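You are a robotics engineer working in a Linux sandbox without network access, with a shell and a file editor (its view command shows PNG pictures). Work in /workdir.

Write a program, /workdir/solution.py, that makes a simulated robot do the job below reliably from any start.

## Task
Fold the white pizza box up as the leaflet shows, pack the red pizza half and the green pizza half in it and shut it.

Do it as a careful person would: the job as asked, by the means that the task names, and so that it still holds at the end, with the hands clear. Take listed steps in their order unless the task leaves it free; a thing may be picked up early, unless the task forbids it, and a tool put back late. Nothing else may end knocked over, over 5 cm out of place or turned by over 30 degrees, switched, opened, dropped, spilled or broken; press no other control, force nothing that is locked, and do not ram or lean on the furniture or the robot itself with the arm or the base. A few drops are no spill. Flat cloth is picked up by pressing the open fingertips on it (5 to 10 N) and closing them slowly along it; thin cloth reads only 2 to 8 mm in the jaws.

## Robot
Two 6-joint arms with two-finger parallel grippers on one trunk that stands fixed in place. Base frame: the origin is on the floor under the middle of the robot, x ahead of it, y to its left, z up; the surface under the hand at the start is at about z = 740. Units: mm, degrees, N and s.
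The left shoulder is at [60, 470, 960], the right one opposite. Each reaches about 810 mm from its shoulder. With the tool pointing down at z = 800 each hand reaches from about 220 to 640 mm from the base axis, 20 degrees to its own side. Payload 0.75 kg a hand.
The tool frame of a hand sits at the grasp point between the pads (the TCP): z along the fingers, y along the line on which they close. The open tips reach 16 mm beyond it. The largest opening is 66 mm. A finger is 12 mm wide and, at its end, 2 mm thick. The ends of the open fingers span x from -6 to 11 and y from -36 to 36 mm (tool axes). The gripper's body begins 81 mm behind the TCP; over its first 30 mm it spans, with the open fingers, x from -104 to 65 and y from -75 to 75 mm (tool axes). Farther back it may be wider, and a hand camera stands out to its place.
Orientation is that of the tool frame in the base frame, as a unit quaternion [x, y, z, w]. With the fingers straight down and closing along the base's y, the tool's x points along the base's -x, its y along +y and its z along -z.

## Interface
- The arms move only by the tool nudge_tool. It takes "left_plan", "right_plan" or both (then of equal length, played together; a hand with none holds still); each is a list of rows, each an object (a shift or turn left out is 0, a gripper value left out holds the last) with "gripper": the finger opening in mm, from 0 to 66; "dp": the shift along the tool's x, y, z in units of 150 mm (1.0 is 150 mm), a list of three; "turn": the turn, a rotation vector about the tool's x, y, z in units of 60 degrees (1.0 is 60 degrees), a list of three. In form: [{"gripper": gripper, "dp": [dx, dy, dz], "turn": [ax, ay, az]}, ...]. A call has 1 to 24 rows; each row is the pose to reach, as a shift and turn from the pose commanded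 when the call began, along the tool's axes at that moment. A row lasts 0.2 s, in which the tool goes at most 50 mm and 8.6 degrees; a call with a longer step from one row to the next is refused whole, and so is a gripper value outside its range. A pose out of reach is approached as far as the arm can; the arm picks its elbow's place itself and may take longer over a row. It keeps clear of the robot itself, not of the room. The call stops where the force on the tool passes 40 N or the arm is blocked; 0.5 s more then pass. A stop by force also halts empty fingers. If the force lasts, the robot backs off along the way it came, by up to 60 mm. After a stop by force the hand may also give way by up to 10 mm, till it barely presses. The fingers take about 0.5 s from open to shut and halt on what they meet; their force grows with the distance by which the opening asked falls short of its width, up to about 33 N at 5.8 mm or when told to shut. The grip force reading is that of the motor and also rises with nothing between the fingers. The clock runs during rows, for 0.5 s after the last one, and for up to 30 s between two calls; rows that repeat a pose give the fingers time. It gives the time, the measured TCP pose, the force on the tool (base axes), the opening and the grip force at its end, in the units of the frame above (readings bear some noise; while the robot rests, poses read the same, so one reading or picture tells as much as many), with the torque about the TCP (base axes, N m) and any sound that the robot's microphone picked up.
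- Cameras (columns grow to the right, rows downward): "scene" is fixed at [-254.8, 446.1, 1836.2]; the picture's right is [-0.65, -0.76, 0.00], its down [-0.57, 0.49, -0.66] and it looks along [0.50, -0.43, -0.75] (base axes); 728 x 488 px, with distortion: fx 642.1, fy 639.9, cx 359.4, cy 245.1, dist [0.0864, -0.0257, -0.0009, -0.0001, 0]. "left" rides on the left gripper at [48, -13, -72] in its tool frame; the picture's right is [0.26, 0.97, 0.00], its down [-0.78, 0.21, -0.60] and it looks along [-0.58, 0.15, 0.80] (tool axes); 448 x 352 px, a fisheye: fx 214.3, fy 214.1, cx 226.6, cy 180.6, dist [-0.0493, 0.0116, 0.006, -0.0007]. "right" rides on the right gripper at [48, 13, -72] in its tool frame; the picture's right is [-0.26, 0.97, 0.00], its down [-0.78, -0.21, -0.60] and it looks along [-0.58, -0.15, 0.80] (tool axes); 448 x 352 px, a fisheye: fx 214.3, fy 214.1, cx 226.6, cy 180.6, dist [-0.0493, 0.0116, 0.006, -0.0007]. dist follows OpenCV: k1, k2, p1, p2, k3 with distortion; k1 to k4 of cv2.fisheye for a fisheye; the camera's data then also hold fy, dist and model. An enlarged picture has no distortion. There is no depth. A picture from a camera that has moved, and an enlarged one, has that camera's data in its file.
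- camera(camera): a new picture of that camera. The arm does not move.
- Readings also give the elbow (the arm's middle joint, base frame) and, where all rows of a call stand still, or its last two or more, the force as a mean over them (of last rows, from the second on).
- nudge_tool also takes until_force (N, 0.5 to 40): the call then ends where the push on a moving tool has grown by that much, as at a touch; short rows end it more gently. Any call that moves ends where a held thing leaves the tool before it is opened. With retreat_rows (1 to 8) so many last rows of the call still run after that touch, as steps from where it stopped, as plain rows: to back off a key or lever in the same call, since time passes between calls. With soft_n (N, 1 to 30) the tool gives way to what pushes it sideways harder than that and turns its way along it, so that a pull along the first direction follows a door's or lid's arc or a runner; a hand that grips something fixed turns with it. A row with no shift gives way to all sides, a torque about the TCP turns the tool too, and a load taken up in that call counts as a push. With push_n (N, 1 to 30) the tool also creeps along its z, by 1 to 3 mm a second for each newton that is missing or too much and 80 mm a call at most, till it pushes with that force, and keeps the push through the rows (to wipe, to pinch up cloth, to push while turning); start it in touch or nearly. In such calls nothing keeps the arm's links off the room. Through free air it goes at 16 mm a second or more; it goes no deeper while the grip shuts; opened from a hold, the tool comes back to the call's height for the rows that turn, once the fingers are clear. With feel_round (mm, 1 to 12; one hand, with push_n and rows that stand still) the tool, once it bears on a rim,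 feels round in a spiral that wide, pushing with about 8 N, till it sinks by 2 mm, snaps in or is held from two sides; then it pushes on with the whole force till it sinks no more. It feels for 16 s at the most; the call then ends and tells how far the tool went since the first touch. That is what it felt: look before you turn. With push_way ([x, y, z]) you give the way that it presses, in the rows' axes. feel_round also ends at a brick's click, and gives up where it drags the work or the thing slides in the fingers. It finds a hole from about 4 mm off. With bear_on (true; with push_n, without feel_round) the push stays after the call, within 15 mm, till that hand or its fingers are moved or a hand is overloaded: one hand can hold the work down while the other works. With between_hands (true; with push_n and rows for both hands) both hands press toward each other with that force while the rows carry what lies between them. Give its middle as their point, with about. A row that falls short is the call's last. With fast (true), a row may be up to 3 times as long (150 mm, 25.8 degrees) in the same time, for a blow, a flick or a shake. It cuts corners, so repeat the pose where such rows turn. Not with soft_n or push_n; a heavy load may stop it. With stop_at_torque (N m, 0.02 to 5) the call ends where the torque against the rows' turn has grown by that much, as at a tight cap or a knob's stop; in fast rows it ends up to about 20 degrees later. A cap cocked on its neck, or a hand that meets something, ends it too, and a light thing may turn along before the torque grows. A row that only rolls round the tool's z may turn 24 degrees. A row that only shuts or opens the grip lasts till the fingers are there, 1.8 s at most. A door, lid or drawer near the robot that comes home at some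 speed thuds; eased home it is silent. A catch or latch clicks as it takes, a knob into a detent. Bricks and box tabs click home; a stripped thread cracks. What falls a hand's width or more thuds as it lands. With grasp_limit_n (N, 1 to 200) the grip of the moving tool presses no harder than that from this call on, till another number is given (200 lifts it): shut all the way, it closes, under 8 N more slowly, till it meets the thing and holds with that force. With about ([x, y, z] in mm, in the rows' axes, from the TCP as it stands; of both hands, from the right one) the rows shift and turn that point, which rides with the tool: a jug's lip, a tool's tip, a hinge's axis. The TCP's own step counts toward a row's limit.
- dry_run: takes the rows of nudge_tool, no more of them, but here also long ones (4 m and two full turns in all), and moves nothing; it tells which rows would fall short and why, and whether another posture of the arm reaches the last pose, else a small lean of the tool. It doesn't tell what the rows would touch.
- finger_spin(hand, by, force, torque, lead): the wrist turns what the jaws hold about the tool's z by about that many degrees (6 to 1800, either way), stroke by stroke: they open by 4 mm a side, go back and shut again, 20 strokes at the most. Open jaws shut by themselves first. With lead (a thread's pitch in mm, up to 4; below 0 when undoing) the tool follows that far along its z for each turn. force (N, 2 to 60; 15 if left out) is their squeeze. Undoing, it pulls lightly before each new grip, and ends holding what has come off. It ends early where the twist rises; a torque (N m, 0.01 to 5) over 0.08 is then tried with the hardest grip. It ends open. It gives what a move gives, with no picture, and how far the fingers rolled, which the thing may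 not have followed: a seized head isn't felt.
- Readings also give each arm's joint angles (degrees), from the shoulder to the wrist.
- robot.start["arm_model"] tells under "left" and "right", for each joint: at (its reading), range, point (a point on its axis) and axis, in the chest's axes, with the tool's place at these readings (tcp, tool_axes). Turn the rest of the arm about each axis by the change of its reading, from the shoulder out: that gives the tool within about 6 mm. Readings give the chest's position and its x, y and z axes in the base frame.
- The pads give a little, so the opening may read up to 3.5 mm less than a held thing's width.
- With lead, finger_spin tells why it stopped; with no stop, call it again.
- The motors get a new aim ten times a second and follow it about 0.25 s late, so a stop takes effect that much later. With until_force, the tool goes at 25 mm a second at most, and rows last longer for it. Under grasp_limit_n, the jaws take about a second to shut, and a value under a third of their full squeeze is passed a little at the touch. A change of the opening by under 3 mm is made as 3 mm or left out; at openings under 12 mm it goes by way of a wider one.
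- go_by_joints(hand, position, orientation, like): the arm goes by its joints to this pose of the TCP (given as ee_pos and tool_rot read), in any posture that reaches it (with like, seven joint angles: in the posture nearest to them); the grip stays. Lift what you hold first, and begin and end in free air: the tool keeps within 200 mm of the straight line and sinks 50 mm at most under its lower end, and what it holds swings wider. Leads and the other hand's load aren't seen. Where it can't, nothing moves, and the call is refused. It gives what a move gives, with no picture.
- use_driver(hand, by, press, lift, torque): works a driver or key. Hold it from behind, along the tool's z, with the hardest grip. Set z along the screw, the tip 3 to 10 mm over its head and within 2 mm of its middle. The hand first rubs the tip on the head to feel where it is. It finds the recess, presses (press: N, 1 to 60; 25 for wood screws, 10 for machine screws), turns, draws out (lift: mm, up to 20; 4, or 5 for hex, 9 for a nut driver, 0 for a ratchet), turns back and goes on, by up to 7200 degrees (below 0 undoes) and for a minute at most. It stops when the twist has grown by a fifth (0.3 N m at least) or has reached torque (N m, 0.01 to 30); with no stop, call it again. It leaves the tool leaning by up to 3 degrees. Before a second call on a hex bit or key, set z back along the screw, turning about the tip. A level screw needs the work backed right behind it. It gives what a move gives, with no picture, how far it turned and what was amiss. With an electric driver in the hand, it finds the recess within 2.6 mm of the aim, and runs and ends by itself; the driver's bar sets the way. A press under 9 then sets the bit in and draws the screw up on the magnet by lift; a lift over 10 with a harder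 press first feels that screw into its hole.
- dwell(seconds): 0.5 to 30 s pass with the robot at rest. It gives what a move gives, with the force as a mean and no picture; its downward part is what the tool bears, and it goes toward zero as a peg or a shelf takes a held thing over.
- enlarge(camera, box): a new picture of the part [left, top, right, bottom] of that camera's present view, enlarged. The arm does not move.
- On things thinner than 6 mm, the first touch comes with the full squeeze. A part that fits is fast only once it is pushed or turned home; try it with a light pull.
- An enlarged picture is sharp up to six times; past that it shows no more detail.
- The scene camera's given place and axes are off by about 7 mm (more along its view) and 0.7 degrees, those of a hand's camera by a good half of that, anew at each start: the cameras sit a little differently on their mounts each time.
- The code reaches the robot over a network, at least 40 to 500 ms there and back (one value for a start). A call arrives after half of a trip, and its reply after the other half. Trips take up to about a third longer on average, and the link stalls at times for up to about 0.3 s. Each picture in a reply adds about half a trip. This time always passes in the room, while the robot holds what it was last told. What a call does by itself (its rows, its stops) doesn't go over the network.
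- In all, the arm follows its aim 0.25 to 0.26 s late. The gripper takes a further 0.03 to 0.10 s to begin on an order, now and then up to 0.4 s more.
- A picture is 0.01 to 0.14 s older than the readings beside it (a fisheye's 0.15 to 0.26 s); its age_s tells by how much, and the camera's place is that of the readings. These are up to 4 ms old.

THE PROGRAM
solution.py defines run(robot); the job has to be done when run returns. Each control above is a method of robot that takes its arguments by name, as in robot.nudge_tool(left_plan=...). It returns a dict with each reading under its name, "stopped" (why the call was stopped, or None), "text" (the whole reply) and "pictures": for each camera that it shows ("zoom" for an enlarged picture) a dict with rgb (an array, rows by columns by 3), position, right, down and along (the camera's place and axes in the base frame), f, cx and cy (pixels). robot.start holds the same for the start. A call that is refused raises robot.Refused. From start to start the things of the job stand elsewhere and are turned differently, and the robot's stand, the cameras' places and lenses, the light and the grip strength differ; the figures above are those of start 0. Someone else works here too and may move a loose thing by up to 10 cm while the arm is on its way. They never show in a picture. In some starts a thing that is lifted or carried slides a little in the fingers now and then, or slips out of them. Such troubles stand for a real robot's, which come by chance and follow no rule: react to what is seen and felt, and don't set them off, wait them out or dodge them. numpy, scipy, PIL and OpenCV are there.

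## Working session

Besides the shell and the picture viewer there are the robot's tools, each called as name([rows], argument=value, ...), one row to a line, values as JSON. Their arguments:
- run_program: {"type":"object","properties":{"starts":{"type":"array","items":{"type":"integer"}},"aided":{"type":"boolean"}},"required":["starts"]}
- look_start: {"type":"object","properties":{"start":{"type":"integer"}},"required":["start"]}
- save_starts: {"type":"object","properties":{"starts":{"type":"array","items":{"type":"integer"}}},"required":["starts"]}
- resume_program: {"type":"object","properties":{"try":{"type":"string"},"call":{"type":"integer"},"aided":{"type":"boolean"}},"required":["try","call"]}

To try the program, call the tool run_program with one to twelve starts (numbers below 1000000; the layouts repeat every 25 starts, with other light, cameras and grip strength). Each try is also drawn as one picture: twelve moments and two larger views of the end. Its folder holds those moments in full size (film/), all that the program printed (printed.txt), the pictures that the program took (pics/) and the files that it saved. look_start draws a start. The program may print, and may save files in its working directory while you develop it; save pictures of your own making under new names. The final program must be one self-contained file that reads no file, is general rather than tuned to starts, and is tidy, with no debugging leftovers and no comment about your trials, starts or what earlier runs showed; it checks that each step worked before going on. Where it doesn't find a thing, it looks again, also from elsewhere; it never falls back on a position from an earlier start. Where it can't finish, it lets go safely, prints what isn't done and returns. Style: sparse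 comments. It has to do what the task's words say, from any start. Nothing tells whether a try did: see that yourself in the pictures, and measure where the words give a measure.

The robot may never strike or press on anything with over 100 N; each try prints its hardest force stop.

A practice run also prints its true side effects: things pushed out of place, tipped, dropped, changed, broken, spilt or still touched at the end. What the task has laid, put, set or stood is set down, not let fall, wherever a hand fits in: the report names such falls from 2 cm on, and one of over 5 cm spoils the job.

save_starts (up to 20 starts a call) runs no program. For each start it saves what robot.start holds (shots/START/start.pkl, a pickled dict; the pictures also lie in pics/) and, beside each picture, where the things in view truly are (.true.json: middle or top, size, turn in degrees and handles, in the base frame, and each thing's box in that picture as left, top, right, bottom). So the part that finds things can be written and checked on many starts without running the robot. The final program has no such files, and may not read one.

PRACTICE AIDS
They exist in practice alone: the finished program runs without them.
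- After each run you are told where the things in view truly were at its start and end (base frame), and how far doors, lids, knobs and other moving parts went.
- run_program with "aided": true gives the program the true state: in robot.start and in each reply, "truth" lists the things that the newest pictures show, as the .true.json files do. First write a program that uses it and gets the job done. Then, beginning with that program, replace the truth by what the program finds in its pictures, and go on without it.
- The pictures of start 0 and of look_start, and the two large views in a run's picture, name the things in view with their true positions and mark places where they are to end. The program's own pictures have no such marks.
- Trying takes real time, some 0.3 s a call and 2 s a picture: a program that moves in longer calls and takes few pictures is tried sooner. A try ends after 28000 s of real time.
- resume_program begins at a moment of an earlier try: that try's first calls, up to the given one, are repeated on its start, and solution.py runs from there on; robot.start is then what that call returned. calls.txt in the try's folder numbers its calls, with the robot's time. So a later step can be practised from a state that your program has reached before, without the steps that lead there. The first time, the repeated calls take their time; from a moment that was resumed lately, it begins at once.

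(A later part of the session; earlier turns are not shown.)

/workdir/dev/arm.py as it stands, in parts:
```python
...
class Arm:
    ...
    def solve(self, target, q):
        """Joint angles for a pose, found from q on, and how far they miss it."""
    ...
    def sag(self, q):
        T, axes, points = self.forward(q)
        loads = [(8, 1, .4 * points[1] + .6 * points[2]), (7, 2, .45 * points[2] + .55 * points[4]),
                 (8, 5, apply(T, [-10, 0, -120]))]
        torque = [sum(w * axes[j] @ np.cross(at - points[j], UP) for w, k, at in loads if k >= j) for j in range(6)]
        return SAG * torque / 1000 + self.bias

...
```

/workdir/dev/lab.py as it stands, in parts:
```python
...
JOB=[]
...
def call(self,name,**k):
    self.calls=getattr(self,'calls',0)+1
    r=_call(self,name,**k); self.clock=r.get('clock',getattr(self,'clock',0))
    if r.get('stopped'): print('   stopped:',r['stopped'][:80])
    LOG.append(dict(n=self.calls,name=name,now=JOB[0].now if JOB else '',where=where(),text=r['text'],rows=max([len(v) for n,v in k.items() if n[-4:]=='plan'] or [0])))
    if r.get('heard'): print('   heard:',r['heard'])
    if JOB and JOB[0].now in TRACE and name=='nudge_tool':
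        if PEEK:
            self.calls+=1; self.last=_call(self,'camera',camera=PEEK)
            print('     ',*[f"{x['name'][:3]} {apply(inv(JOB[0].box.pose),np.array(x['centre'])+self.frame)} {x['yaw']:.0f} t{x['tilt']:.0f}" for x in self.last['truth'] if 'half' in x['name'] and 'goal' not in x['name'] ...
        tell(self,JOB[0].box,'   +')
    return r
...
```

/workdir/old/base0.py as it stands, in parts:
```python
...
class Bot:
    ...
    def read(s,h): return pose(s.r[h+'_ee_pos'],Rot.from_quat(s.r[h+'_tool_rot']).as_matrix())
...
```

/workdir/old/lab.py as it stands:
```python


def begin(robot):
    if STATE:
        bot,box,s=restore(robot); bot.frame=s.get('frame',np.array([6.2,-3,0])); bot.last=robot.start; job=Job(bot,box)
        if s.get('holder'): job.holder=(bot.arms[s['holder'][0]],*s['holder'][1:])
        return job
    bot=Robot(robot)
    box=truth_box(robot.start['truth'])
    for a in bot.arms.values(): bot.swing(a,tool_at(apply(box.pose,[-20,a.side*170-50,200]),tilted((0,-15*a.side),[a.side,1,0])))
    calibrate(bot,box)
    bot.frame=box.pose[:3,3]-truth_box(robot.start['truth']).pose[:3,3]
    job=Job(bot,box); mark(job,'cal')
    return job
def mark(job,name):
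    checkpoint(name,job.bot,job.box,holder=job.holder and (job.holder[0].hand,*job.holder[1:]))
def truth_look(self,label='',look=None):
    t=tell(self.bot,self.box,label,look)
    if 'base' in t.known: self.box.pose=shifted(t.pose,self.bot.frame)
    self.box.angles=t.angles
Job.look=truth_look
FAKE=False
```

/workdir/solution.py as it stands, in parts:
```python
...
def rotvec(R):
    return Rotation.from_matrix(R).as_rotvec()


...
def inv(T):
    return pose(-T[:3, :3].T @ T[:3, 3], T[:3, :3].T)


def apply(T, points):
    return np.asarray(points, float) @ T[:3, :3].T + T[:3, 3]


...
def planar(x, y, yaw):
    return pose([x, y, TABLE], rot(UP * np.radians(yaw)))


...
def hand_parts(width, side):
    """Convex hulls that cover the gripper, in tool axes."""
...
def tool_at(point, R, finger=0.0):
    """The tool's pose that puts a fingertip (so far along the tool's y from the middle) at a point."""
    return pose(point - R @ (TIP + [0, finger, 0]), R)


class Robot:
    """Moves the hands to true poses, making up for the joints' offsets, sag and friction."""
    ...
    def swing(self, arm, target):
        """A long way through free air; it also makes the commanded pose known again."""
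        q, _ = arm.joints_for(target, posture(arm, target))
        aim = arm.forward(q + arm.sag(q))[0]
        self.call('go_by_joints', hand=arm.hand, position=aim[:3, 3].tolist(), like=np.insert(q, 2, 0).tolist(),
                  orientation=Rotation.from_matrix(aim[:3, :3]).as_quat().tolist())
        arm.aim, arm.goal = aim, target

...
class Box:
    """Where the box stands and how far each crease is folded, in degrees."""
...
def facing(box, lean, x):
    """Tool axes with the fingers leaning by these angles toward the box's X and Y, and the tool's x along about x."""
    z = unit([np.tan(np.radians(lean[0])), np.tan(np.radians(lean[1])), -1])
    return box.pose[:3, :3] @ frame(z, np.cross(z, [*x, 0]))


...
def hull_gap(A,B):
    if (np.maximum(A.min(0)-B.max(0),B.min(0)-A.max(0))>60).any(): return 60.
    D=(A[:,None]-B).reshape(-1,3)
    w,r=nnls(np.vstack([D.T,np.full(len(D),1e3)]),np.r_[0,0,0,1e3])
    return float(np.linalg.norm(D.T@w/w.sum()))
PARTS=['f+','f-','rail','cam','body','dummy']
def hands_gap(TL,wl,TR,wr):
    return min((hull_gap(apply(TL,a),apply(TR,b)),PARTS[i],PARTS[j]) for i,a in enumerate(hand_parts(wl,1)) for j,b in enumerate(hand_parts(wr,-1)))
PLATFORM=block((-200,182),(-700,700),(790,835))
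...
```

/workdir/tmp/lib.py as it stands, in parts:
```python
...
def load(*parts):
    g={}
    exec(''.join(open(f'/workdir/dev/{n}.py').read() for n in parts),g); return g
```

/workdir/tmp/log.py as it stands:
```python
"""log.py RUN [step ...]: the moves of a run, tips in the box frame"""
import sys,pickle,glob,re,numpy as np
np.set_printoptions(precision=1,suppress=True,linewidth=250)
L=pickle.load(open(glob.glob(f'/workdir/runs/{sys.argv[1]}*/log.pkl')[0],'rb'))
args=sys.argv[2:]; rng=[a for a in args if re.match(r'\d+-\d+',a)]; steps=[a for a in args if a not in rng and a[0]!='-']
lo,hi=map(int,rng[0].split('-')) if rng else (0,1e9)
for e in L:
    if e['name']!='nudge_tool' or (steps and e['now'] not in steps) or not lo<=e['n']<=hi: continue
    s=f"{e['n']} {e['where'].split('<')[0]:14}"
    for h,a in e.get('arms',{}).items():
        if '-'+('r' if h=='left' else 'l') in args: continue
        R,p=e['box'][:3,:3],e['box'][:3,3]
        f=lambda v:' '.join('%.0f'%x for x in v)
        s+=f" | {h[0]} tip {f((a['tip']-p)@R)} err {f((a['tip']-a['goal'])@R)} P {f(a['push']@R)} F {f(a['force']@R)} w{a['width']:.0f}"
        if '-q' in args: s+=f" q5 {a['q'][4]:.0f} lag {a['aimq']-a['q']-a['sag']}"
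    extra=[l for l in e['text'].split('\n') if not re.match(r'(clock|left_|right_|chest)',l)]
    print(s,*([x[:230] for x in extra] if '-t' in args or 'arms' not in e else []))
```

resume_program(try="054_start108", call=89, aided=true)

```text
start 108: the program ran to its end; ended at 226 s after 42 calls; force stops 0; side effects: none; picture: runs/055_start108/film.png
truly, at the start (base frame, mm): white pizza box middle [348.0, -19.0, 741.0], turned -161.0 degrees; red pizza half middle [603.0, -25.0, 756.0], turned 90.0 degrees; white pizza box inside top [348.0, -20.0, 743.0], turned -161.0 degrees; green pizza half middle [603.0, -115.0, 756.0], turned -90.0 degrees; white pizza box wall top middle [309.0, 92.0, 741.0], turned to -0.0 degrees (shut 90.0, open 0.0); white pizza box front wall middle [317.0, 68.0, 741.0], turned to -0.0 degrees (shut 90.0, open 0.0); white pizza box inner wall middle [300.0, 116.0, 741.0], turned to 0.0 degrees (shut 90.0, open 0.0); white pizza box left front ear middle [410.0, 103.0, 741.0], turned to -0.0 degrees (shut 90.0, open 0.0); white pizza box right back ear middle [284.0, -137.0, 741.0], turned to 0.0 degrees (shut 90.0, open 0.0); white pizza box right front ear middle [223.0, 37.0, 741.0], turned to -0.0 degrees (shut 90.0, open 0.0); white pizza box left side middle [441.0, 14.0, 741.0], turned to -0.0 degrees (shut 90.0, open 0.0); white pizza box back wall middle [378.0, -105.0, 741.0], turned to -0.0 degrees (shut 90.0, open 0.0); white pizza box right lid wing middle [324.0, -219.0, 741.0], turned to 0.0 degrees (shut 90.0, open 0.0); white pizza box lid middle [407.0, -187.0, 741.0], turned to -0.0 degrees (shut 90.0, open 0.0); white pizza box right side middle [254.0, -52.0, 741.0], turned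 to -0.0 degrees (shut 90.0, open 0.0); white pizza box lid flap middle [434.0, -264.0, 741.0], turned to 0.0 degrees (shut 90.0, open 0.0)
truly, at the end (base frame, mm): white pizza box middle [357.0, 19.0, 742.0], turned -179.0 degrees; red pizza half middle [603.0, -25.0, 756.0], turned 90.0 degrees; white pizza box inside top [357.0, 17.0, 743.0], turned -179.0 degrees; green pizza half middle [603.0, -115.0, 756.0], turned -90.0 degrees; white pizza box lid middle [361.0, -159.0, 742.0], turned to -0.0 degrees (shut 90.0, open 0.0); white pizza box right lid wing middle [273.0, -164.0, 742.0], turned to 0.1 degrees (shut 90.0, open 0.0); white pizza box lid flap middle [363.0, -241.0, 742.0], turned to 0.0 degrees (shut 90.0, open 0.0); white pizza box back wall middle [359.0, -73.0, 742.0], turned to -0.0 degrees (shut 90.0, open 0.0); white pizza box right front ear middle [256.0, 111.0, 742.0], turned to 0.0 degrees (shut 90.0, open 0.0); white pizza box left back ear middle [451.0, -64.0, 765.0], turned to -41.2 degrees (shut 90.0, open 0.0); white pizza box left lid wing middle [450.0, -160.0, 742.0], turned to 0.1 degrees (shut 90.0, open 0.0); white pizza box right side middle [258.0, 17.0, 742.0], turned to 0.0 degrees (shut 90.0, open 0.0); white pizza box right back ear middle [260.0, -75.0, 742.0], turned to 0.0 degrees (shut 90.0, open 0.0); white pizza box front wall middle [355.0, 111.0, 742.0], turned to 0.0 degrees (shut 90.0, open 0.0); white pizza box wall top middle [354.0, 136.0, 742.0], turned to 0.1 degrees (shut 90.0, open 0.0); white pizza box inner wall middle [354.0, 162.0, 742.0], turned to -0.0 degrees (shut 90.0, open 0.0)
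truly, parts that move: white pizza box wall top turns from 90 (shut) to 0 (open) degrees: -0 at the start, -0 to 0.1 on the way, 0.1 at the end; white pizza box front wall turns from 90 (shut) to 0 (open) degrees: -0 at the start, -0 to -0 on the way, 0 at the end; white pizza box inner wall turns from 90 (shut) to 0 (open) degrees: 0 at the start, 0 to 0 on the way, -0 at the end; white pizza box left front ear turns from 90 (shut) to 0 (open) degrees: -0 at the start, -74.3 to -0 on the way, -41.2 at the end; white pizza box right back ear turns from 90 (shut) to 0 (open) degrees: 0 at the start, 0 to 0 on the way, 0 at the end; white pizza box right front ear turns from 90 (shut) to 0 (open) degrees: -0 at the start, -0 to -0 on the way, 0 at the end; white pizza box left side turns from 90 (shut) to 0 (open) degrees: -0 at the start, -0 to 159.4 on the way, 94.6 at the end; white pizza box back wall turns from 90 (shut) to 0 (open) degrees: -0 at the start, -0 to -0 on the way, -0 at the end
15 sideR | 363 23 1 
! 363 23 1 sideL=95 fearL=-41 bearL=-41
```

```bash
cd /workdir && python3 tmp/log.py 055 -t -q | cut -c1-330; python3 -c "
import pickle
L=pickle.load(open('runs/055_start108/log.pkl','rb')); print(L[8]['text'])"
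```

```text
90 hover:836      | r tip -19 -171 193 err -2 -0 -2 P 0 0 0 F -0 -1 -5 w66 q5 60 lag [ 0.3 -0.7 -0.8 -0.1  0.1  0.2] | l tip -12 79 194 err -0 -1 -1 P 0 0 0 F -1 -0 -4 w66 q5 58 lag [-0.2 -0.7 -0.4  0.   0.1 -0.3] left joints allow a turn about the tool's z of: [220.0, -120.0] right joints allow a turn about the tool's z of: [13
91 hover:837      | r tip 40 -2 75 err -1 -1 -0 P 0 0 0 F -9 -10 1 w0 q5 56 lag [ 0.3  0.6 -0.5  0.3 -0.3  0.3] | l tip -95 -5 74 err -2 -1 -1 P 0 0 0 F -1 2 3 w66 q5 30 lag [ 0.2  0.4  0.4  0.2 -0.6 -0.4] left joints allow a turn about the tool's z of: [140.0, -210.0] right joints allow a turn about the tool's z of: [40.0, -300
94 pin:845        | r tip 42 -1 17 err 0 -0 2 P 0 0 0 F 1 2 3 w0 q5 50 lag [ 0.3  0.7  0.4  0.7 -0.3 -0.4] right joints allow a turn about the tool's z of: [50.0, -290.0]
95 pin:845        | r tip 41 -1 14 err -1 0 -2 P 0 0 0 F -7 -8 2 w0 q5 50 lag [ 0.3  0.4 -0.1  0.4 -0.4  0.2] right joints allow a turn about the tool's z of: [50.0, -290.0]
96 pin:845        | r tip 41 -1 13 err -1 -0 -2 P 0 0 0 F 4 3 -3 w0 q5 50 lag [ 0.3 -0.9  0.5  0.2 -0.4  0.2] right joints allow a turn about the tool's z of: [50.0, -290.0]
97 pin:845        | r tip 41 -1 13 err -1 -0 -2 P 0 0 0 F 5 3 -4 w0 q5 50 lag [ 0.3 -1.   0.1  0.2 -0.3  0.3] right joints allow a turn about the tool's z of: [50.0, -290.0]
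98 pin:847        | r tip 42 -1 4 err 1 -1 -1 P 0 0 -21 F 2 -0 25 w0 q5 48 lag [ 0.4  3.7  1.8 -1.   0.5 -0. ] right joints allow a turn about the tool's z of: [50.0, -290.0]
99 pin:848        | l tip -93 -4 20 err 0 0 1 P 0 0 0 F -1 -0 3 w66 q5 22 lag [-0.1  0.6  0.2 -0.1 -0.5 -0.1] left joints allow a turn about the tool's z of: [110.0, -210.0]
101 scoop:872      | l tip -93 -3 15 err -0 2 -1 P 0 0 0 F -2 6 3 w66 q5 22 lag [-0.   0.5 -0.3  0.5 -0.6 -0.5] left joints allow a turn about the tool's z of: [100.0, -210.0]
102 scoop:872      | l tip -92 -5 17 err 1 -1 0 P 0 0 0 F -1 5 -1 w66 q5 22 lag [ 0.2  0.1 -0.3  0.4 -0.3 -0.3] left joints allow a turn about the tool's z of: [110.0, -210.0]
103 scoop:873      | l tip -92 -4 5 err -5 0 0 P 16 0 -7 F -2 4 4 w66 q5 20 lag [-4.8  0.2 -1.2  0.4 -0.5 -1.8] | r tip 42 -1 4 err 1 -0 -1 P -8 -0 -21 F -5 -7 23 w0 q5 49 lag [ 2.5  3.7  2.8 -0.4  0.2 -0.2] left hand out of reach, approached as far as the arm can: row 4 (row 4: the arm would meet the robot's body; short by 10.0
104 scoop:881      | l tip -91 -9 24 err -7 -5 1 P 16 0 2 F -1 -0 -6 w66 q5 23 lag [-5.2 -1.2 -1.4 -0.3 -0.1 -1.1] | r tip 42 -1 4 err 0 -0 -2 P -8 -0 -21 F 5 3 15 w0 q5 48 lag [ 2.4  2.6  2.6 -0.3  0.4 -0.5] left joints allow a turn about the tool's z of: [140.0, -210.0] right joints allow a turn about the tool's z of: [50.0, -
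105 scoop:881      | l tip -87 -9 29 err -6 -5 1 P 16 0 2 F -1 0 -5 w66 q5 24 lag [-5.1 -1.2 -1.4 -0.8 -0.1 -0.7] | r tip 42 -1 4 err 0 -0 -2 P -8 -0 -21 F 0 -1 16 w0 q5 48 lag [ 2.4  2.6  2.3 -0.3  0.6 -0.3] left joints allow a turn about the tool's z of: [130.0, -210.0] right joints allow a turn about the tool's z of: [50.0, -
106 scoop:888      | l tip -113 -13 26 err -14 -9 -4 P 0 0 0 F 4 -8 -4 w66 q5 24 lag [-1.1 -1.7  1.4 -1.4 -1.1  2. ] | r tip 42 -1 4 err 1 0 -1 P 0 0 -21 F -6 -2 14 w0 q5 49 lag [-0.2  2.3  1.5 -0.7 -0.1 -0.2] left hand out of reach, approached as far as the arm can: row 3 (row 3: the arm would meet the robot's body; short by 4.
107 turn_up:902    | l tip -110 -10 23 err -17 -15 11 P 0 0 0 F 1 -1 3 w66 q5 22 lag [-2.5  1.   2.1  0.7 -2.5 -1.1] left hand out of reach, approached as far as the arm can: row 1 (row 1: the arm would meet the robot's body; short by 17.0 mm and 1.0 degrees) left joints allow a turn about the tool's z of: [0.0, -10.0]
108 turn_up:902    | l tip -110 -10 23 err -17 -16 11 P 0 0 0 F 0 -2 3 w66 q5 22 lag [-2.7  1.2  2.3  0.8 -2.7 -1.1] left joints allow a turn about the tool's z of: [0.0, -10.0]
109 turn_up:902    | l tip -110 -10 23 err -17 -16 11 P 0 0 0 F -0 -1 4 w66 q5 22 lag [-2.8  1.3  2.4  0.9 -2.8 -1.2] left joints allow a turn about the tool's z of: [0.0, -10.0]
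110 turn_up:902    | l tip -110 -10 23 err -17 -16 11 P 0 0 0 F -0 -1 3 w66 q5 22 lag [-3.   1.4  2.5  0.9 -2.9 -1.3] left joints allow a turn about the tool's z of: [0.0, -10.0]
111 turn_up:904    | l tip -110 -10 23 err -23 -16 19 P 14 0 -3 F -0 -1 3 w66 q5 22 lag [-7.4  1.9  0.7  1.5 -4.  -3.6] | r tip 43 -1 4 err 1 0 -1 P -7 -0 -21 F -2 3 14 w0 q5 48 lag [ 2.2  3.9  2.4 -0.3  0.8 -0.2] left hand out of reach, approached as far as the arm can: row 1 (row 1: the arm would meet the robot's body; short b
112 turn_up:905    | l tip -110 -10 23 err -52 -16 -14 P 4 -0 1 F -0 -1 4 w66 q5 22 lag [-8.3 -1.  -2.8  0.8  3.2 -4.8] | r tip 43 -2 4 err 1 -2 -1 P -2 0 -21 F 4 9 6 w0 q5 48 lag [ 0.3  2.7  1.1 -0.3  0.5  0. ] left hand out of reach, approached as far as the arm can: row 1 (row 1: the arm would meet the robot's body; short by 
113 turn_up:907    | l tip -110 -9 22 err -51 -15 -15 P 4 -0 1 F -1 -0 1 w24 q5 22 lag [-8.1 -1.1 -2.8  0.1  3.2 -4. ] | r tip 43 -3 4 err 1 -2 -1 P -2 0 -21 F 1 7 9 w0 q5 48 lag [ 0.6  3.5  1.  -0.   0.7 -0.6] left joints allow a turn about the tool's z of: [0.0, -130.0] right joints allow a turn about the tool's z of: [50.0, -
114 turn_up:909    | l tip -110 -9 22 err -77 -15 4 P 1 -0 -4 F -0 1 1 w24 q5 22 lag [-10.3   5.   -5.9   2.7   3.1  -8.9] | r tip 43 -3 4 err 1 -2 -1 P -1 0 -21 F 1 4 11 w0 q5 48 lag [ 0.   3.4  0.9 -0.2  0.7 -0.5] left hand out of reach, approached as far as the arm can: row 1 (row 1: the arm would meet the robot's body; short
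115 turn_up:914    | l tip -110 -9 22 err -77 -15 4 P 2 0 -6 F -1 1 2 w24 q5 22 lag [-10.5   5.2  -5.8   2.6   3.3  -8.9] | r tip 43 -3 4 err 2 -2 -1 P -1 -0 -21 F -3 -3 15 w0 q5 48 lag [ 0.7  3.8  1.  -0.2  0.7 -0.5] left hand out of reach, approached as far as the arm can: row 1 (row 1: the arm would meet the robot's body; sho
116 turn_up:914    | l tip -110 -9 22 err -77 -15 4 P 3 -0 -7 F -1 1 0 w24 q5 22 lag [-10.7   5.5  -5.7   2.6   3.3  -8.9] | r tip 43 -3 4 err 2 -2 -1 P -1 0 -21 F -0 -0 15 w0 q5 48 lag [ 0.8  3.8  1.  -0.   0.7 -0.5] left hand out of reach, approached as far as the arm can: row 1 (row 1: the arm would meet the robot's body; sho
117 turn_up:914    | l tip -110 -9 22 err -77 -15 4 P 4 -0 -9 F 0 -0 2 w24 q5 22 lag [-10.9   5.7  -5.6   2.5   3.3  -8.9] | r tip 43 -3 4 err 2 -2 -1 P -2 0 -21 F 1 1 15 w0 q5 48 lag [ 0.9  3.9  1.  -0.   0.7 -0.5] left hand out of reach, approached as far as the arm can: row 1 (row 1: the arm would meet the robot's body; short
118 turn_up:914    | l tip -110 -9 22 err -77 -15 4 P 4 0 -11 F -0 0 2 w24 q5 22 lag [-11.1   5.9  -5.5   2.5   3.3  -8.9] | r tip 43 -3 4 err 2 -2 -1 P -2 -0 -21 F 2 1 15 w0 q5 48 lag [ 1.   3.9  1.  -0.   0.7 -0.4] left hand out of reach, approached as far as the arm can: row 1 (row 1: the arm would meet the robot's body; shor
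119 turn_up:914    | l tip -110 -9 22 err -77 -15 4 P 5 -0 -13 F -0 0 2 w24 q5 22 lag [-11.3   6.2  -5.4   2.4   3.3  -8.9] | r tip 43 -3 4 err 2 -2 -2 P -3 0 -21 F 2 1 14 w0 q5 48 lag [ 1.2  3.9  1.  -0.4  0.7 -0. ] left hand out of reach, approached as far as the arm can: row 1 (row 1: the arm would meet the robot's body; shor
120 turn_up:914    | l tip -110 -9 22 err -77 -15 4 P 6 -0 -15 F -0 0 1 w24 q5 22 lag [-11.4   6.4  -5.3   2.4   3.3  -8.9] | r tip 43 -3 4 err 2 -2 -1 P -3 0 -21 F -2 -4 15 w0 q5 48 lag [ 1.3  3.9  1.1 -0.6  0.7  0.2] left hand out of reach, approached as far as the arm can: row 1 (row 1: the arm would meet the robot's body; sh
121 turn_up:914    | l tip -110 -9 22 err -77 -15 4 P 7 0 -17 F 0 -0 3 w24 q5 22 lag [-11.6   6.6  -5.2   2.3   3.3  -8.9] | r tip 43 -3 4 err 2 -2 -2 P -3 -0 -21 F 1 0 16 w0 q5 48 lag [ 1.4  3.9  1.1 -0.7  0.7  0.2] left hand out of reach, approached as far as the arm can: row 1 (row 1: the arm would meet the robot's body; shor
122 turn_up:914    | l tip -110 -9 22 err -77 -15 4 P 7 -0 -19 F -0 0 3 w24 q5 22 lag [-11.8   6.9  -5.1   2.3   3.3  -8.9] | r tip 43 -3 4 err 2 -2 -1 P -4 0 -21 F 2 1 15 w0 q5 48 lag [ 1.5  3.9  1.  -0.7  0.7  0.2] left hand out of reach, approached as far as the arm can: row 1 (row 1: the arm would meet the robot's body; shor
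123 turn_up:914    | l tip -110 -9 22 err -77 -15 4 P 8 -0 -20 F -0 -0 1 w24 q5 22 lag [-12.    7.1  -5.1   2.2   3.3  -8.9] | r tip 43 -3 4 err 2 -2 -1 P -4 0 -21 F 2 -0 16 w0 q5 48 lag [ 1.6  3.9  1.  -0.7  0.7  0.2] left hand out of reach, approached as far as the arm can: row 1 (row 1: the arm would meet the robot's body; sh
124 turn_up:914    | l tip -110 -9 22 err -77 -15 4 P 9 0 -22 F 1 0 1 w24 q5 22 lag [-12.2   7.3  -5.    2.2   3.3  -8.9] | r tip 43 -3 4 err 2 -2 -1 P -4 -0 -21 F 1 -0 16 w0 q5 48 lag [ 1.7  4.   1.1 -0.7  0.7  0.1] left hand out of reach, approached as far as the arm can: row 1 (row 1: the arm would meet the robot's body; shor
126 turn_up:917    | l tip -122 -28 99 err -89 -33 30 P 0 0 0 F 0 -1 -4 w24 q5 30 lag [-11.7   5.8  -4.4   4.2   2.  -10.1] | r tip 43 -2 4 err 2 -2 -2 P 0 0 -21 F -1 4 8 w0 q5 48 lag [-0.1  2.6  1.  -0.6  0.3 -0.3] left joints allow a turn about the tool's z of: [140.0, -210.0] right joints allow a turn about the tool's z of: [
127 release:854    | r tip 50 -1 32 err 9 -0 14 P 0 0 0 F 10 9 -5 w0 q5 49 lag [ 0.6  0.8  0.1  0.5  0.6 -0.2] right joints allow a turn about the tool's z of: [50.0, -290.0]
128 hover:836      | l tip -121 -27 106 err -88 -33 31 P 0 0 0 F 1 -1 -4 w24 q5 31 lag [-12.3   6.1  -4.6   4.2   2.3 -10.1] | r tip 47 -2 88 err 6 -1 13 P 0 0 0 F 1 1 -5 w0 q5 55 lag [ 0.7  0.5 -0.4  0.4 -0.   0.1] left joints allow a turn about the tool's z of: [140.0, -210.0] right joints allow a turn about the tool's z of: [
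129 hover:837      | l tip -99 52 223 err -86 -28 28 P 0 0 0 F 0 -1 -5 w66 q5 56 lag [-12.2   7.6  -5.8   1.5   1.3  -7.8] | r tip -11 -174 208 err 6 -4 13 P 0 0 0 F 6 5 0 w66 q5 60 lag [ 0.6  1.1  0.1  0.3  0.5 -0.9] left joints allow a turn about the tool's z of: [230.0, -120.0] right joints allow a turn about the tool's z of:
clock: 176.5
left_ee_pos: [257.3, 16.7, 829.3]
left_tool_rot: [0.706, 0.682, -0.095, 0.164]
left_force: [0.3, -0.4, 1.7]
left_torque: [0.13, 0.07, 0.03]
left_width: 65.7
left_finger_force: 0.1
left_joint angles: [64.8, 26.4, 0.0, 102.2, 8.3, 30.1, -33.6]
left_elbow: [140.0, 301.2, 1202.0]
right_ee_pos: [402.1, 3.5, 754.4]
right_tool_rot: [0.706, 0.672, 0.108, -0.197]
right_force: [1.7, -0.2, 25.1]
right_torque: [0.0, -0.08, -0.03]
right_width: 0.0
right_finger_force: 15.7
right_joint angles: [46.8, 53.6, 0.0, 67.7, 30.0, 48.2, 121.4]
right_elbow: [249.1, -267.8, 1090.2]
right joints allow a turn about the tool's z of: [50.0, -290.0]
chest position: [-0.3, 0.0, 960.0]
chest axes: [[1.0, 0.0, 0.0003], [0.0, 1.0, 0.0001], [-0.0003, -0.0001, 1.0]]
```

```bash
cd /workdir
python3 - <<'E'
p='/workdir/tmp/log.py'; s=open(p).read()
s=s.replace("if not re.match(r'(clock|left_|right_|chest)',l)]","if not re.match(r'(clock|left_|right_|chest|left joints|right joints)',l)]")
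s=s.replace("print(s,*([x[:230] for x in extra] if '-t' in args or 'arms' not in e else []))","print(s,*[x[:400 if '-t' in args else 60] for x in extra])")
open(p,'w').write(s)
E
grep -n -A12 "held thing" old/*.py | head -40; ./mk @054_start103/27 "STOP='front'" "TRACE=('front',)" "PEEK='scene'"
```

```text
old/work.py:92:            if done or 'held thing' not in self.bot.last['stopped']:
old/work.py-93-                return done
old/work.py-94-            path = path[-1:]
old/work.py-95-
old/work.py-96-    def scoop(self, arm, crease, length, R, push=16.0, upto=31):
old/work.py-97-        """Lifts a flat panel's edge by friction till its crease keeps a bend. Tells whether the finger kept the edge."""
old/work.py-98-        out, finger = crease.flat, np.sign(R[:, 1] @ crease.flat) * arm.width / 2
old/work.py-99-        edge = crease.at(0, length)
old/work.py-100-
old/work.py-101-        def beside(x, z):
old/work.py-102-            return tip_at(edge + x * out + z * UP, R, finger)
old/work.py-103-
old/work.py-104-        def where():
--
old/work_049.py:92:            if done or 'held thing' not in self.bot.last['stopped']:
old/work_049.py-93-                return done
old/work_049.py-94-            path = path[-1:]
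old/work_049.py-95-
old/work_049.py-96-    def scoop(self, arm, crease, length, R, push=16.0, upto=31):
old/work_049.py-97-        """Lifts a flat panel's edge by friction till its crease keeps a bend. Tells whether the finger kept the edge."""
old/work_049.py-98-        out, finger = crease.flat, np.sign(R[:, 1] @ crease.flat) * arm.width / 2
old/work_049.py-99-        edge = crease.at(0, length)
old/work_049.py-100-
old/work_049.py-101-        def beside(x, z):
old/work_049.py-102-            return tip_at(edge + x * out + z * UP, R, finger)
old/work_049.py-103-
old/work_049.py-104-        def where():
054_start103 call 207 clock 448.1 [['207', '449.3', 's', 'camera']]
```

resume_program(try="054_start103", call=207, aided=true)

```text
start 103: the program ran to its end; ended at 569 s after 83 calls; force stops 0; side effects: none; picture: runs/056_start103/film.png
truly, at the start (base frame, mm): white pizza box middle [410.0, -54.0, 741.0], turned -148.0 degrees; red pizza half middle [601.0, 150.0, 756.0], turned 96.0 degrees; white pizza box inside top [411.0, -56.0, 743.0], turned -148.0 degrees; green pizza half middle [610.0, 60.0, 756.0], turned -84.0 degrees; white pizza box right side middle [326.0, -106.0, 741.0], turned to -0.0 degrees (shut 90.0, open 0.0); white pizza box right back ear middle [374.0, -184.0, 741.0], turned to 0.0 degrees (shut 90.0, open 0.0); white pizza box inner wall middle [335.0, 68.0, 741.0], turned to 0.0 degrees (shut 90.0, open 0.0); white pizza box wall top middle [349.0, 46.0, 741.0], turned to -0.0 degrees (shut 90.0, open 0.0); white pizza box right front ear middle [277.0, -26.0, 741.0], turned to -0.0 degrees (shut 90.0, open 0.0); white pizza box front wall middle [362.0, 24.0, 741.0], turned to -0.0 degrees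 (shut 90.0, open 0.0); white pizza box back wall middle [459.0, -132.0, 741.0], turned to -0.0 degrees (shut 90.0, open 0.0); white pizza box left front ear middle [445.0, 78.0, 741.0], turned to -0.0 degrees (shut 90.0, open 0.0); white pizza box right lid wing middle [430.0, -255.0, 741.0], turned to 0.0 degrees (shut 90.0, open 0.0); white pizza box lid middle [504.0, -206.0, 741.0], turned to -0.0 degrees (shut 90.0, open 0.0); white pizza box left side middle [495.0, -2.0, 741.0], turned to -0.0 degrees (shut 90.0, open 0.0); white pizza box left back ear middle [542.0, -80.0, 741.0], turned to 0.0 degrees (shut 90.0, open 0.0)
truly, at the end (base frame, mm): white pizza box middle [369.0, 26.0, 742.0], turned -178.0 degrees; red pizza half middle [601.0, 150.0, 756.0], turned 96.0 degrees; white pizza box inside top [369.0, 25.0, 743.0], turned -178.0 degrees; green pizza half middle [610.0, 60.0, 756.0], turned -84.0 degrees; white pizza box wall top middle [366.0, 92.0, 787.0], turned to 80.5 degrees (shut 90.0, open 0.0); white pizza box inner wall middle [366.0, 88.0, 765.0], turned to 98.5 degrees (shut 90.0, open 0.0); white pizza box front wall middle [366.0, 96.0, 764.0], turned to 89.4 degrees (shut 90.0, open 0.0); white pizza box right front ear middle [318.0, 90.0, 764.0], turned to 89.6 degrees (shut 90.0, open 0.0); white pizza box lid middle [375.0, -152.0, 742.0], turned to -0.0 degrees (shut 90.0, open 0.0); white pizza box right side middle [292.0, 23.0, 764.0], turned to 90.0 degrees (shut 90.0, open 0.0); white pizza box right back ear middle [320.0, -41.0, 764.0], turned to 89.6 degrees (shut 90.0, open 0.0); white pizza box right lid wing middle [287.0, -158.0, 742.0], turned to 0.1 degrees (shut 90.0, open 0.0); white pizza box left side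 middle [445.0, 29.0, 764.0], turned to 89.8 degrees (shut 90.0, open 0.0); white pizza box back wall middle [372.0, -65.0, 742.0], turned to 0.0 degrees (shut 90.0, open 0.0); white pizza box lid flap middle [378.0, -234.0, 742.0], turned to 0.0 degrees (shut 90.0, open 0.0); white pizza box left back ear middle [422.0, -38.0, 764.0], turned to 89.7 degrees (shut 90.0, open 0.0)
truly, parts that move: white pizza box right side turns from 90 (shut) to 0 (open) degrees: -0 at the start, -0 to 157.6 on the way, 90 at the end; white pizza box right back ear turns from 90 (shut) to 0 (open) degrees: 0 at the start, -68.5 to 152.7 on the way, 89.6 at the end; white pizza box inner wall turns from 90 (shut) to 0 (open) degrees: 0 at the start, 0 to 109.5 on the way, 98.5 at the end; white pizza box wall top turns from 90 (shut) to 0 (open) degrees: -0 at the start, -0 to 97.6 on the way, 80.5 at the end; white pizza box right front ear turns from 90 (shut) to 0 (open) degrees: -0 at the start, -68.5 to 157.7 on the way, 89.6 at the end; white pizza box front wall turns from 90 (shut) to 0 (open) degrees: -0 at the start, -0 to 90.6 on the way, 89.4 at the end; white pizza box back wall turns from 90 (shut) to 0 (open) degrees: -0 at the start, -0 to 0.7 on the way, 0 at the end; white pizza box left front ear turns from 90 (shut) to 0 (open) degrees: -0 at the start, -74.1 to 155.2 on the way, 89.6 at the end
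6 -21.1   5.6] F[-2. -3. 18.] w0 
      red [240.1 114.7  16. ] 96 t0 gre [246.   24.4  16. ] -84 t0   + | box [ 4.  -1.1] -0 front=88.5 top=97.6 inner=55.7 sideL=90.0 sideR=90.0 fearL=89.5 fearR=89.5 | l [ 1.3 56.5 10.1] F[ 3. -4.  3.] w27 | r [ -0.6 -21.1   5.6] F[ 0. -2. 18.] w0 
      red [240.1 114.7  16. ] 96 t0 gre [246.   24.4  16. ] -84 t0   + | box [ 4.  -1.1] -0 front=88.5 top=89.7 inner=71.8 sideL=90.0 sideR=90.0 fearL=89.5 fearR=89.5 | l [ 1.2 59.3  9.4] F[ 6. -7. -6.] w21 | r [ -0.6 -21.2   5.6] F[-1. -3. 17.] w0 
      red [240.1 114.7  16. ] 96 t0 gre [246.   24.4  16. ] -84 t0   + | box [ 4.  -1.1] -0 front=89.9 top=71.0 inner=109.2 sideL=90.0 sideR=90.0 fearL=89.6 fearR=89.6 | l [ 1.3 64.9  9.9] F[  0.  -2. -10.] w9 | r [ -0.4 -21.4   5.6] F[ 1. -1. 16.] w0 
      red [240.1 114.7  16. ] 96 t0 gre [246.   24.4  16. ] -84 t0   + | box [ 4.  -1.1] -0 front=89.6 top=80.2 inner=100.3 sideL=90.0 sideR=90.0 fearL=89.6 fearR=89.6 | l [ 1.5 65.1  8.7] F[ 3. -4. 29.] w9 | r [ -0.3 -21.1   5.5] F[-2. -2. 21.] w0 
   heard: click, click
      red [240.1 114.7  16. ] 96 t0 gre [246.   24.4  16. ] -84 t0   + | box [ 4.  -1.1] -0 front=89.4 top=80.5 inner=98.5 sideL=90.0 sideR=90.0 fearL=89.6 fearR=89.6 | l [ 0.2 68.1  7.2] F[ 0. -1. -5.] w26 | r [ -0.4 -21.2   5.5] F[-2. -3. 21.] w0 click, click
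      red [240.1 114.7  16. ] 96 t0 gre [246.   24.4  16. ] -84 t0   + | box [ 4.  -1.1] -0 front=89.4 top=80.5 inner=98.5 sideL=90.0 sideR=90.0 fearL=89.6 fearR=89.6 | l [-0.8 67.6 67.1] F[ 1. -1. -4.] w26 | r [ -0.4 -21.2   5.6] F[-3. -3. 18.] w0 
      red [240.1 114.7  16. ] 96 t0 gre [246.   24.4  16. ] -84 t0   + | box [ 4.  -1.1] -0 front=89.4 top=80.5 inner=98.5 sideL=89.8 sideR=90.0 fearL=89.6 fearR=89.6 | l [-1.1 67.8 67.2] F[ 0. -0. -5.] w26 | r [ -1.6 -22.6  12.8] F[ 6.  6. -6.] w0 
      red [240.1 114.7  16. ] 96 t0 gre [246.   24.4  16. ] -84 t0   + | box [ 4.  -1.1] -0 front=89.4 top=80.5 inner=98.5 sideL=89.8 sideR=90.0 fearL=89.6 fearR=89.6 | l [-0.3 66.8 73. ] F[ 0. -1. -5.] w26 | r [ -2.  -21.5  70.5] F[-0.  0. -4.] w0 
      red [240.1 114.7  16. ] 96 t0 gre [246.   24.4  16. ] -84 t0   + | box [ 4.  -1.1] -0 front=89.4 top=80.5 inner=98.5 sideL=89.8 sideR=90.0 fearL=89.6 fearR=89.6 | l [-11.3  80.6 193.5] F[-0. -1. -5.] w66 | r [ -20.1 -170.5  193.1] F[ 6.  7. -0.] w66 
30 front | 369 25 2 front=89 top=80 inner=98 sideL=90 sideR=90 fearL=90 fearR=90
! 369 25 2 front=89 top=80 inner=98 sideL=90 sideR=90 fearL=90 fearR=90 bearL=90 bearR=90
```

```bash
cd /workdir && python3 - <<'E'
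p='dev/lab.py'; s=open(p).read()
s=s.replace("""rows=max([len(v) for n,v in k.items() if n[-4:]=='plan'] or [0])))
""","""rows=max([len(v) for n,v in k.items() if n[-4:]=='plan'] or [0])))
    if JOB and name=='nudge_tool' and r.get('stopped'): print('     lag',*[(a.hand[0],a.solve(a.aim,a.q)[0]-a.q-a.sag(a.q),a.force) for a in self.arms.values()])
""")
open(p,'w').write(s)
E
./mk @054_start103/27 "STOP='front'"
```

```text
054_start103 call 207 clock 448.1 [['207', '449.3', 's', 'camera']]
```

resume_program(try="054_start103", call=207, aided=true)

```text
start 103: the program ran to its end; ended at 543 s after 45 calls; force stops 0; side effects: none; picture: runs/057_start103/film.png
truly, at the start (base frame, mm): white pizza box middle [410.0, -54.0, 741.0], turned -148.0 degrees; red pizza half middle [601.0, 150.0, 756.0], turned 96.0 degrees; white pizza box inside top [411.0, -56.0, 743.0], turned -148.0 degrees; green pizza half middle [610.0, 60.0, 756.0], turned -84.0 degrees; white pizza box right side middle [326.0, -106.0, 741.0], turned to -0.0 degrees (shut 90.0, open 0.0); white pizza box right back ear middle [374.0, -184.0, 741.0], turned to 0.0 degrees (shut 90.0, open 0.0); white pizza box inner wall middle [335.0, 68.0, 741.0], turned to 0.0 degrees (shut 90.0, open 0.0); white pizza box wall top middle [349.0, 46.0, 741.0], turned to -0.0 degrees (shut 90.0, open 0.0); white pizza box right front ear middle [277.0, -26.0, 741.0], turned to -0.0 degrees (shut 90.0, open 0.0); white pizza box front wall middle [362.0, 24.0, 741.0], turned to -0.0 degrees (shut 90.0, open 0.0); white pizza box back wall middle [459.0, -132.0, 741.0], turned to -0.0 degrees (shut 90.0, open 0.0); white pizza box left front ear middle [445.0, 78.0, 741.0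], turned to -0.0 degrees (shut 90.0, open 0.0); white pizza box right lid wing middle [430.0, -255.0, 741.0], turned to 0.0 degrees (shut 90.0, open 0.0); white pizza box lid middle [504.0, -206.0, 741.0], turned to -0.0 degrees (shut 90.0, open 0.0); white pizza box left side middle [495.0, -2.0, 741.0], turned to -0.0 degrees (shut 90.0, open 0.0); white pizza box left back ear middle [542.0, -80.0, 741.0], turned to 0.0 degrees (shut 90.0, open 0.0)
truly, at the end (base frame, mm): white pizza box middle [370.0, 26.0, 742.0], turned -178.0 degrees; red pizza half middle [601.0, 150.0, 756.0], turned 96.0 degrees; white pizza box inside top [370.0, 25.0, 743.0], turned -178.0 degrees; green pizza half middle [610.0, 60.0, 756.0], turned -84.0 degrees; white pizza box wall top middle [367.0, 92.0, 787.0], turned to 77.5 degrees (shut 90.0, open 0.0); white pizza box inner wall middle [368.0, 89.0, 766.0], turned to 101.4 degrees (shut 90.0, open 0.0); white pizza box front wall middle [367.0, 96.0, 764.0], turned to 89.5 degrees (shut 90.0, open 0.0); white pizza box right front ear middle [320.0, 90.0, 764.0], turned to 89.6 degrees (shut 90.0, open 0.0); white pizza box lid middle [376.0, -152.0, 741.0], turned to -0.0 degrees (shut 90.0, open 0.0); white pizza box right side middle [294.0, 24.0, 764.0], turned to 90.2 degrees (shut 90.0, open 0.0); white pizza box right back ear middle [321.0, -41.0, 764.0], turned to 89.6 degrees (shut 90.0, open 0.0); white pizza box right lid wing middle [288.0, -158.0, 742.0], turned to 0.1 degrees (shut 90.0, open 0.0); white pizza box left side middle [446.0, 29.0, 764.0], turned to 89.8 degrees (shut 90.0, open 0.0); white pizza box back wall middle [373.0, -65.0, 742.0], turned to -0.0 degrees (shut 90.0, open 0.0); white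 pizza box left back ear middle [423.0, -38.0, 764.0], turned to 89.4 degrees (shut 90.0, open 0.0); white pizza box lid flap middle [380.0, -234.0, 742.0], turned to 0.0 degrees (shut 90.0, open 0.0)
truly, parts that move: white pizza box right side turns from 90 (shut) to 0 (open) degrees: -0 at the start, -0 to 90.2 on the way, 90.2 at the end; white pizza box right back ear turns from 90 (shut) to 0 (open) degrees: 0 at the start, 0 to 89.6 on the way, 89.6 at the end; white pizza box inner wall turns from 90 (shut) to 0 (open) degrees: 0 at the start, 0 to 109.2 on the way, 101.4 at the end; white pizza box wall top turns from 90 (shut) to 0 (open) degrees: -0 at the start, -0 to 97.3 on the way, 77.5 at the end; white pizza box right front ear turns from 90 (shut) to 0 (open) degrees: -0 at the start, -0 to 92.7 on the way, 89.6 at the end; white pizza box front wall turns from 90 (shut) to 0 (open) degrees: -0 at the start, -0 to 90.6 on the way, 89.5 at the end; white pizza box back wall turns from 90 (shut) to 0 (open) degrees: -0 at the start, -0 to 2 on the way, -0 at the end; white pizza box left front ear turns from 90 (shut) to 0 (open) degrees: -0 at the start, -0 to 91.3 on the way, 89.6 at the end
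   stopped: stopped in row 4 (left hand): the held thing left the tool; the commanded pose i
     lag ('l', array([-0.2, -0.5,  0.8,  1.2, -0.8, -1.1]), array([ 0. , -0.8, -0.6])) ('r', array([ 0.3,  2.2,  0.9, -1.3,  0.1,  0.4]), array([-0.9, -1.5,  3. ]))
30 front | 370 25 2 front=90 top=78 inner=101 sideL=90 sideR=90 fearL=90 fearR=90
! 370 25 2 front=90 top=78 inner=101 sideL=90 sideR=90 fearL=90 fearR=90 bearL=89 bearR=90
```

```bash
cd /workdir && python3 tmp/log.py 057 226-247 -t | cut -c1-250; sed -n 1103,1124p solution.py | cut -c1-60 | cat -n | sed 's/^ *//' | awk '{print $1+1102": "$2,$3,$4,$5}' | head -0
```

```text
226 fold_front:1104 | l tip 4 173 3 err 0 0 -1 P 0 0 0 F 1 -0 -2 w0
227 fold_front:1105 | l tip -1 71 86 err -1 1 0 P 0 -2 0 F -4 8 2 w0 | r tip 0 -21 5 err 1 -0 -0 P -0 1 -18 F 3 0 16 w0
228 fold_front:1107 | l tip -2 74 84 err -2 -2 0 P 0 -2 0 F 5 -6 -2 w11 | r tip 0 -21 5 err 1 -0 -0 P -0 1 -18 F -3 -4 18 w0
229 fold_front:1107 | l tip -1 80 82 err -1 -1 0 P 0 -2 0 F 6 -6 -2 w22 | r tip 0 -21 5 err 1 -0 -0 P -0 1 -18 F -5 -8 19 w0
230 fold_front:1107 | l tip -1 84 80 err -1 -2 0 P 0 -2 0 F 4 -5 -2 w33 | r tip 0 -21 5 err 1 -0 -0 P -0 1 -18 F -1 -3 18 w0
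231 fold_front:1107 | l tip -2 90 78 err -2 -2 -0 P 0 -2 0 F 6 -6 -2 w44 | r tip 0 -21 5 err 1 -0 -0 P -0 1 -18 F 6 5 14 w0
232 fold_front:1107 | l tip -2 95 77 err -2 -2 1 P 0 -2 0 F 6 -5 -2 w54 | r tip 0 -21 5 err 1 -0 -0 P -0 1 -18 F 6 5 16 w0
233 fold_front:1107 | l tip -2 99 75 err -2 -2 1 P 0 -2 0 F 4 -5 -3 w66 | r tip 0 -21 5 err 1 -0 -0 P -0 1 -18 F -5 -7 20 w0
234 fold_front:1108 | l tip -1 65 19 err -1 2 -1 P 0 2 -3 F 0 -2 6 w66 | r tip 0 -21 5 err 1 -0 -1 P -0 -1 -18 F 2 3 22 w0
235 fold_front:1110 | l tip -1 61 26 err -1 0 -0 P 0 0 -1 F -4 5 4 w56 | r tip 0 -21 5 err 1 -0 -0 P -0 -0 -18 F 3 2 17 w0
236 fold_front:1110 | l tip -0 55 25 err -0 -0 1 P -0 1 -1 F -3 6 4 w47 | r tip 0 -21 5 err 1 -0 -0 P 0 -0 -18 F -3 -4 17 w0
237 fold_front:1110 | l tip 0 51 20 err 0 -2 3 P 0 1 -1 F -4 6 5 w41 | r tip 0 -21 5 err 1 -0 -0 P -0 -0 -18 F -5 -3 17 w0
238 fold_front:1110 stopped in row 4 (left hand): the held thing left the tool; the commanded pose is now the measured one
239 fold_front:1110 | l tip 0 53 13 err 0 -2 4 P 0 1 -1 F -4 3 -0 w36 | r tip 0 -21 5 err 1 -0 -0 P -0 -0 -18 F 4 2 16 w0
240 fold_front:1115 | l tip 2 56 12 err 2 -1 3 P 0 0 0 F 4 -7 -0 w28 | r tip 1 -22 6 err 1 -1 -0 P 0 0 -18 F 7 5 9 w0
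241 fold_front:1115 | l tip 2 59 13 err 2 1 4 P 0 0 3 F 4 -4 -7 w20 | r tip 1 -22 6 err 1 -1 0 P 0 0 -18 F -6 -10 18 w0
242 fold_front:1115 | l tip 3 61 17 err 3 -1 8 P 0 0 6 F 5 -6 -9 w16 | r tip 0 -22 7 err 1 -1 1 P 0 0 -18 F 2 -0 14 w0
243 fold_front:1115 | l tip 2 62 15 err 2 -2 6 P 0 0 9 F 4 -6 -8 w14 | r tip 1 -22 6 err 2 -1 0 P 0 0 -18 F -3 -5 18 w0
244 fold_front:1115 | l tip 3 64 14 err 3 -1 5 P 0 0 12 F 5 -4 -10 w9 | r tip 1 -22 6 err 2 -1 0 P 0 0 -18 F -5 -8 19 w0
245 fold_front:1119 | l tip 2 65 12 err 2 -1 3 P 0 0 -27 F 1 -1 24 w9 | r tip 1 -21 6 err 2 -0 -0 P 0 0 -18 F 3 1 15 w0
246 fold_front:1120 | l tip 1 61 18 err 1 -5 9 P 0 0 0 F 2 -2 -5 w26 | r tip 1 -21 6 err 2 -0 -0 P 0 0 -18 F 2 1 13 w0
247 fold_front:1121 | l tip 1 63 78 err 1 -3 9 P 0 0 0 F -0 -1 -4 w26 | r tip 1 -21 6 err 2 -0 0 P 0 0 -18 F -2 -4 13 w0
```

```bash
cd /workdir && python3 tmp/log.py 057 248-252 -t -q | cut -c1-290; python3 - <<'E'
import pickle,re
L=pickle.load(open('runs/057_start103/log.pkl','rb'))
for e in L:
    if e['n'] in (236,237,238,239): print(e['n'],e['rows'],[l for l in e['text'].split('\n') if re.match('clock|left_ee|right_ee|left_joint a|left_width|left_finger',l)])
E
```

```text
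248 release:854    | r tip 3 -18 24 err 4 3 6 P 0 0 0 F 3 4 -6 w0 q5 44 lag [ 0.3 -0.2  0.8  0.2 -0.1  0.2]
249 hover:836      | l tip 1 63 84 err 1 -3 9 P 0 0 0 F -0 -2 -4 w26 q5 50 lag [-0.2  0.3 -0.1  0.1  0.  -0.4] | r tip 3 -18 83 err 3 3 8 P 0 0 0 F 0 -0 -5 w0 q5 49 lag [ 0.2  0.1 -0.3 -0.2  0.3  0.8]
250 hover:837      | l tip -12 79 204 err -1 -1 9 P 0 0 0 F 1 -2 -4 w66 q5 59 lag [-0.6  0.3 -0.3  0.6  0.1 -0.7] | r tip -17 -168 204 err 2 1 9 P 0 0 0 F 6 6 -1 w66 q5 56 lag [-0.3  0.4  0.4  0.1  0.3 -0.5]
236 5 ['clock: 507.0', 'left_ee_pos: [366.5, 88.0, 783.5]', 'left_width: 47.2', 'left_finger_force: 0.1', 'left_joint angles: [50.9, 34.7, 0.0, 95.5, 1.7, 37.9, 55.2]', 'right_ee_pos: [375.5, -7.0, 763.1]']
237 5 ['clock: 509.0', 'left_ee_pos: [366.7, 83.1, 777.9]', 'left_width: 41.2', 'left_finger_force: 0.9', 'left_joint angles: [51.9, 36.8, 0.0, 92.5, -1.0, 40.9, 57.7]', 'right_ee_pos: [375.5, -6.9, 763.1]']
238 5 ['clock: 511.1', 'left_ee_pos: [366.0, 84.6, 768.8]', 'left_width: 35.6', 'left_finger_force: 2.0', 'left_joint angles: [52.2, 38.3, 0.0, 91.4, -2.5, 42.0, 59.1]', 'right_ee_pos: [375.5, -6.9, 763.5]']
239 1 ['clock: 512.3', 'left_ee_pos: [366.3, 84.4, 770.5]', 'left_width: 36.3', 'left_finger_force: 4.2', 'left_joint angles: [52.3, 38.3, 0.0, 91.0, -2.5, 42.7, 59.1]', 'right_ee_pos: [375.5, -6.8, 763.1]']
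```

```bash
cd /workdir
cat > tmp/exp.py <<'E'

def run(robot):
    bot=Robot(robot); box=Box(planar(364,27,0))
    def dry(targets):
        plans={}
        for a,T in targets.items():
            D=inv(a.aim)@T; plans[a.hand+'_plan']=[{'dp':(D[:3,3]/150).tolist(),'turn':(np.degrees(rotvec(D[:3,:3]))/60).tolist()}]
        return robot.dry_run(**plans)['text']
    def edge(make,lo,hi):
        for _ in range(7):
            mid=(lo+hi)/2
            if 'meet' in dry(make(mid)): lo=mid
            else: hi=mid
        return hi
    L,R=bot.left,bot.right
    for a in (L,R): bot.swing(a,tool_at([380,110*a.side,900],facing(box,(5,-22*a.side),(0,a.side))))
    print(dry({L:tool_at([230,20,745],facing(box,(5,-22),(0,1)))})[:600])
    def gaps(a,T,w=66): return min((round(hull_gap(apply(T,h),PLATFORM),1),PARTS[i]) for i,h in enumerate(hand_parts(w,a.side)))
    bot.swing(R,tool_at([380,-300,900],facing(box,(5,22),(0,-1))))
    for lean,x,y,z in (((5,-22),(0,1),27,745),((5,-22),(0,1),27,730),((5,-22),(0,1),27,755),((5,-22),(0,1),27,765),((5,-22),(0,1),120,745),((5,-22),(0,1),-60,745),((0,-5),(0,1),100,745),((5,-22),(-1,0),27,745),((5,-22),(-1,0),27,765)):
        make=lambda v:{L:tool_at([v,y,z],facing(box,lean,x))}
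        v=edge(make,200,330); print(lean,x,y,z,'edge %.1f'%v,gaps(L,make(v)[L]))
    bot.swing(R,tool_at([380,-60,850],facing(box,(5,22),(0,-1))))
    make=lambda v:{L:tool_at([380,v,850],facing(box,(5,-22),(0,1)))}
    v=edge(make,-110,60); print('hands',v,hands_gap(make(v)[L],66,R.read,66),dry(make(v-3))[:300])
E
./mk && cat tmp/exp.py >> solution.py
```

```text
(no output)
```

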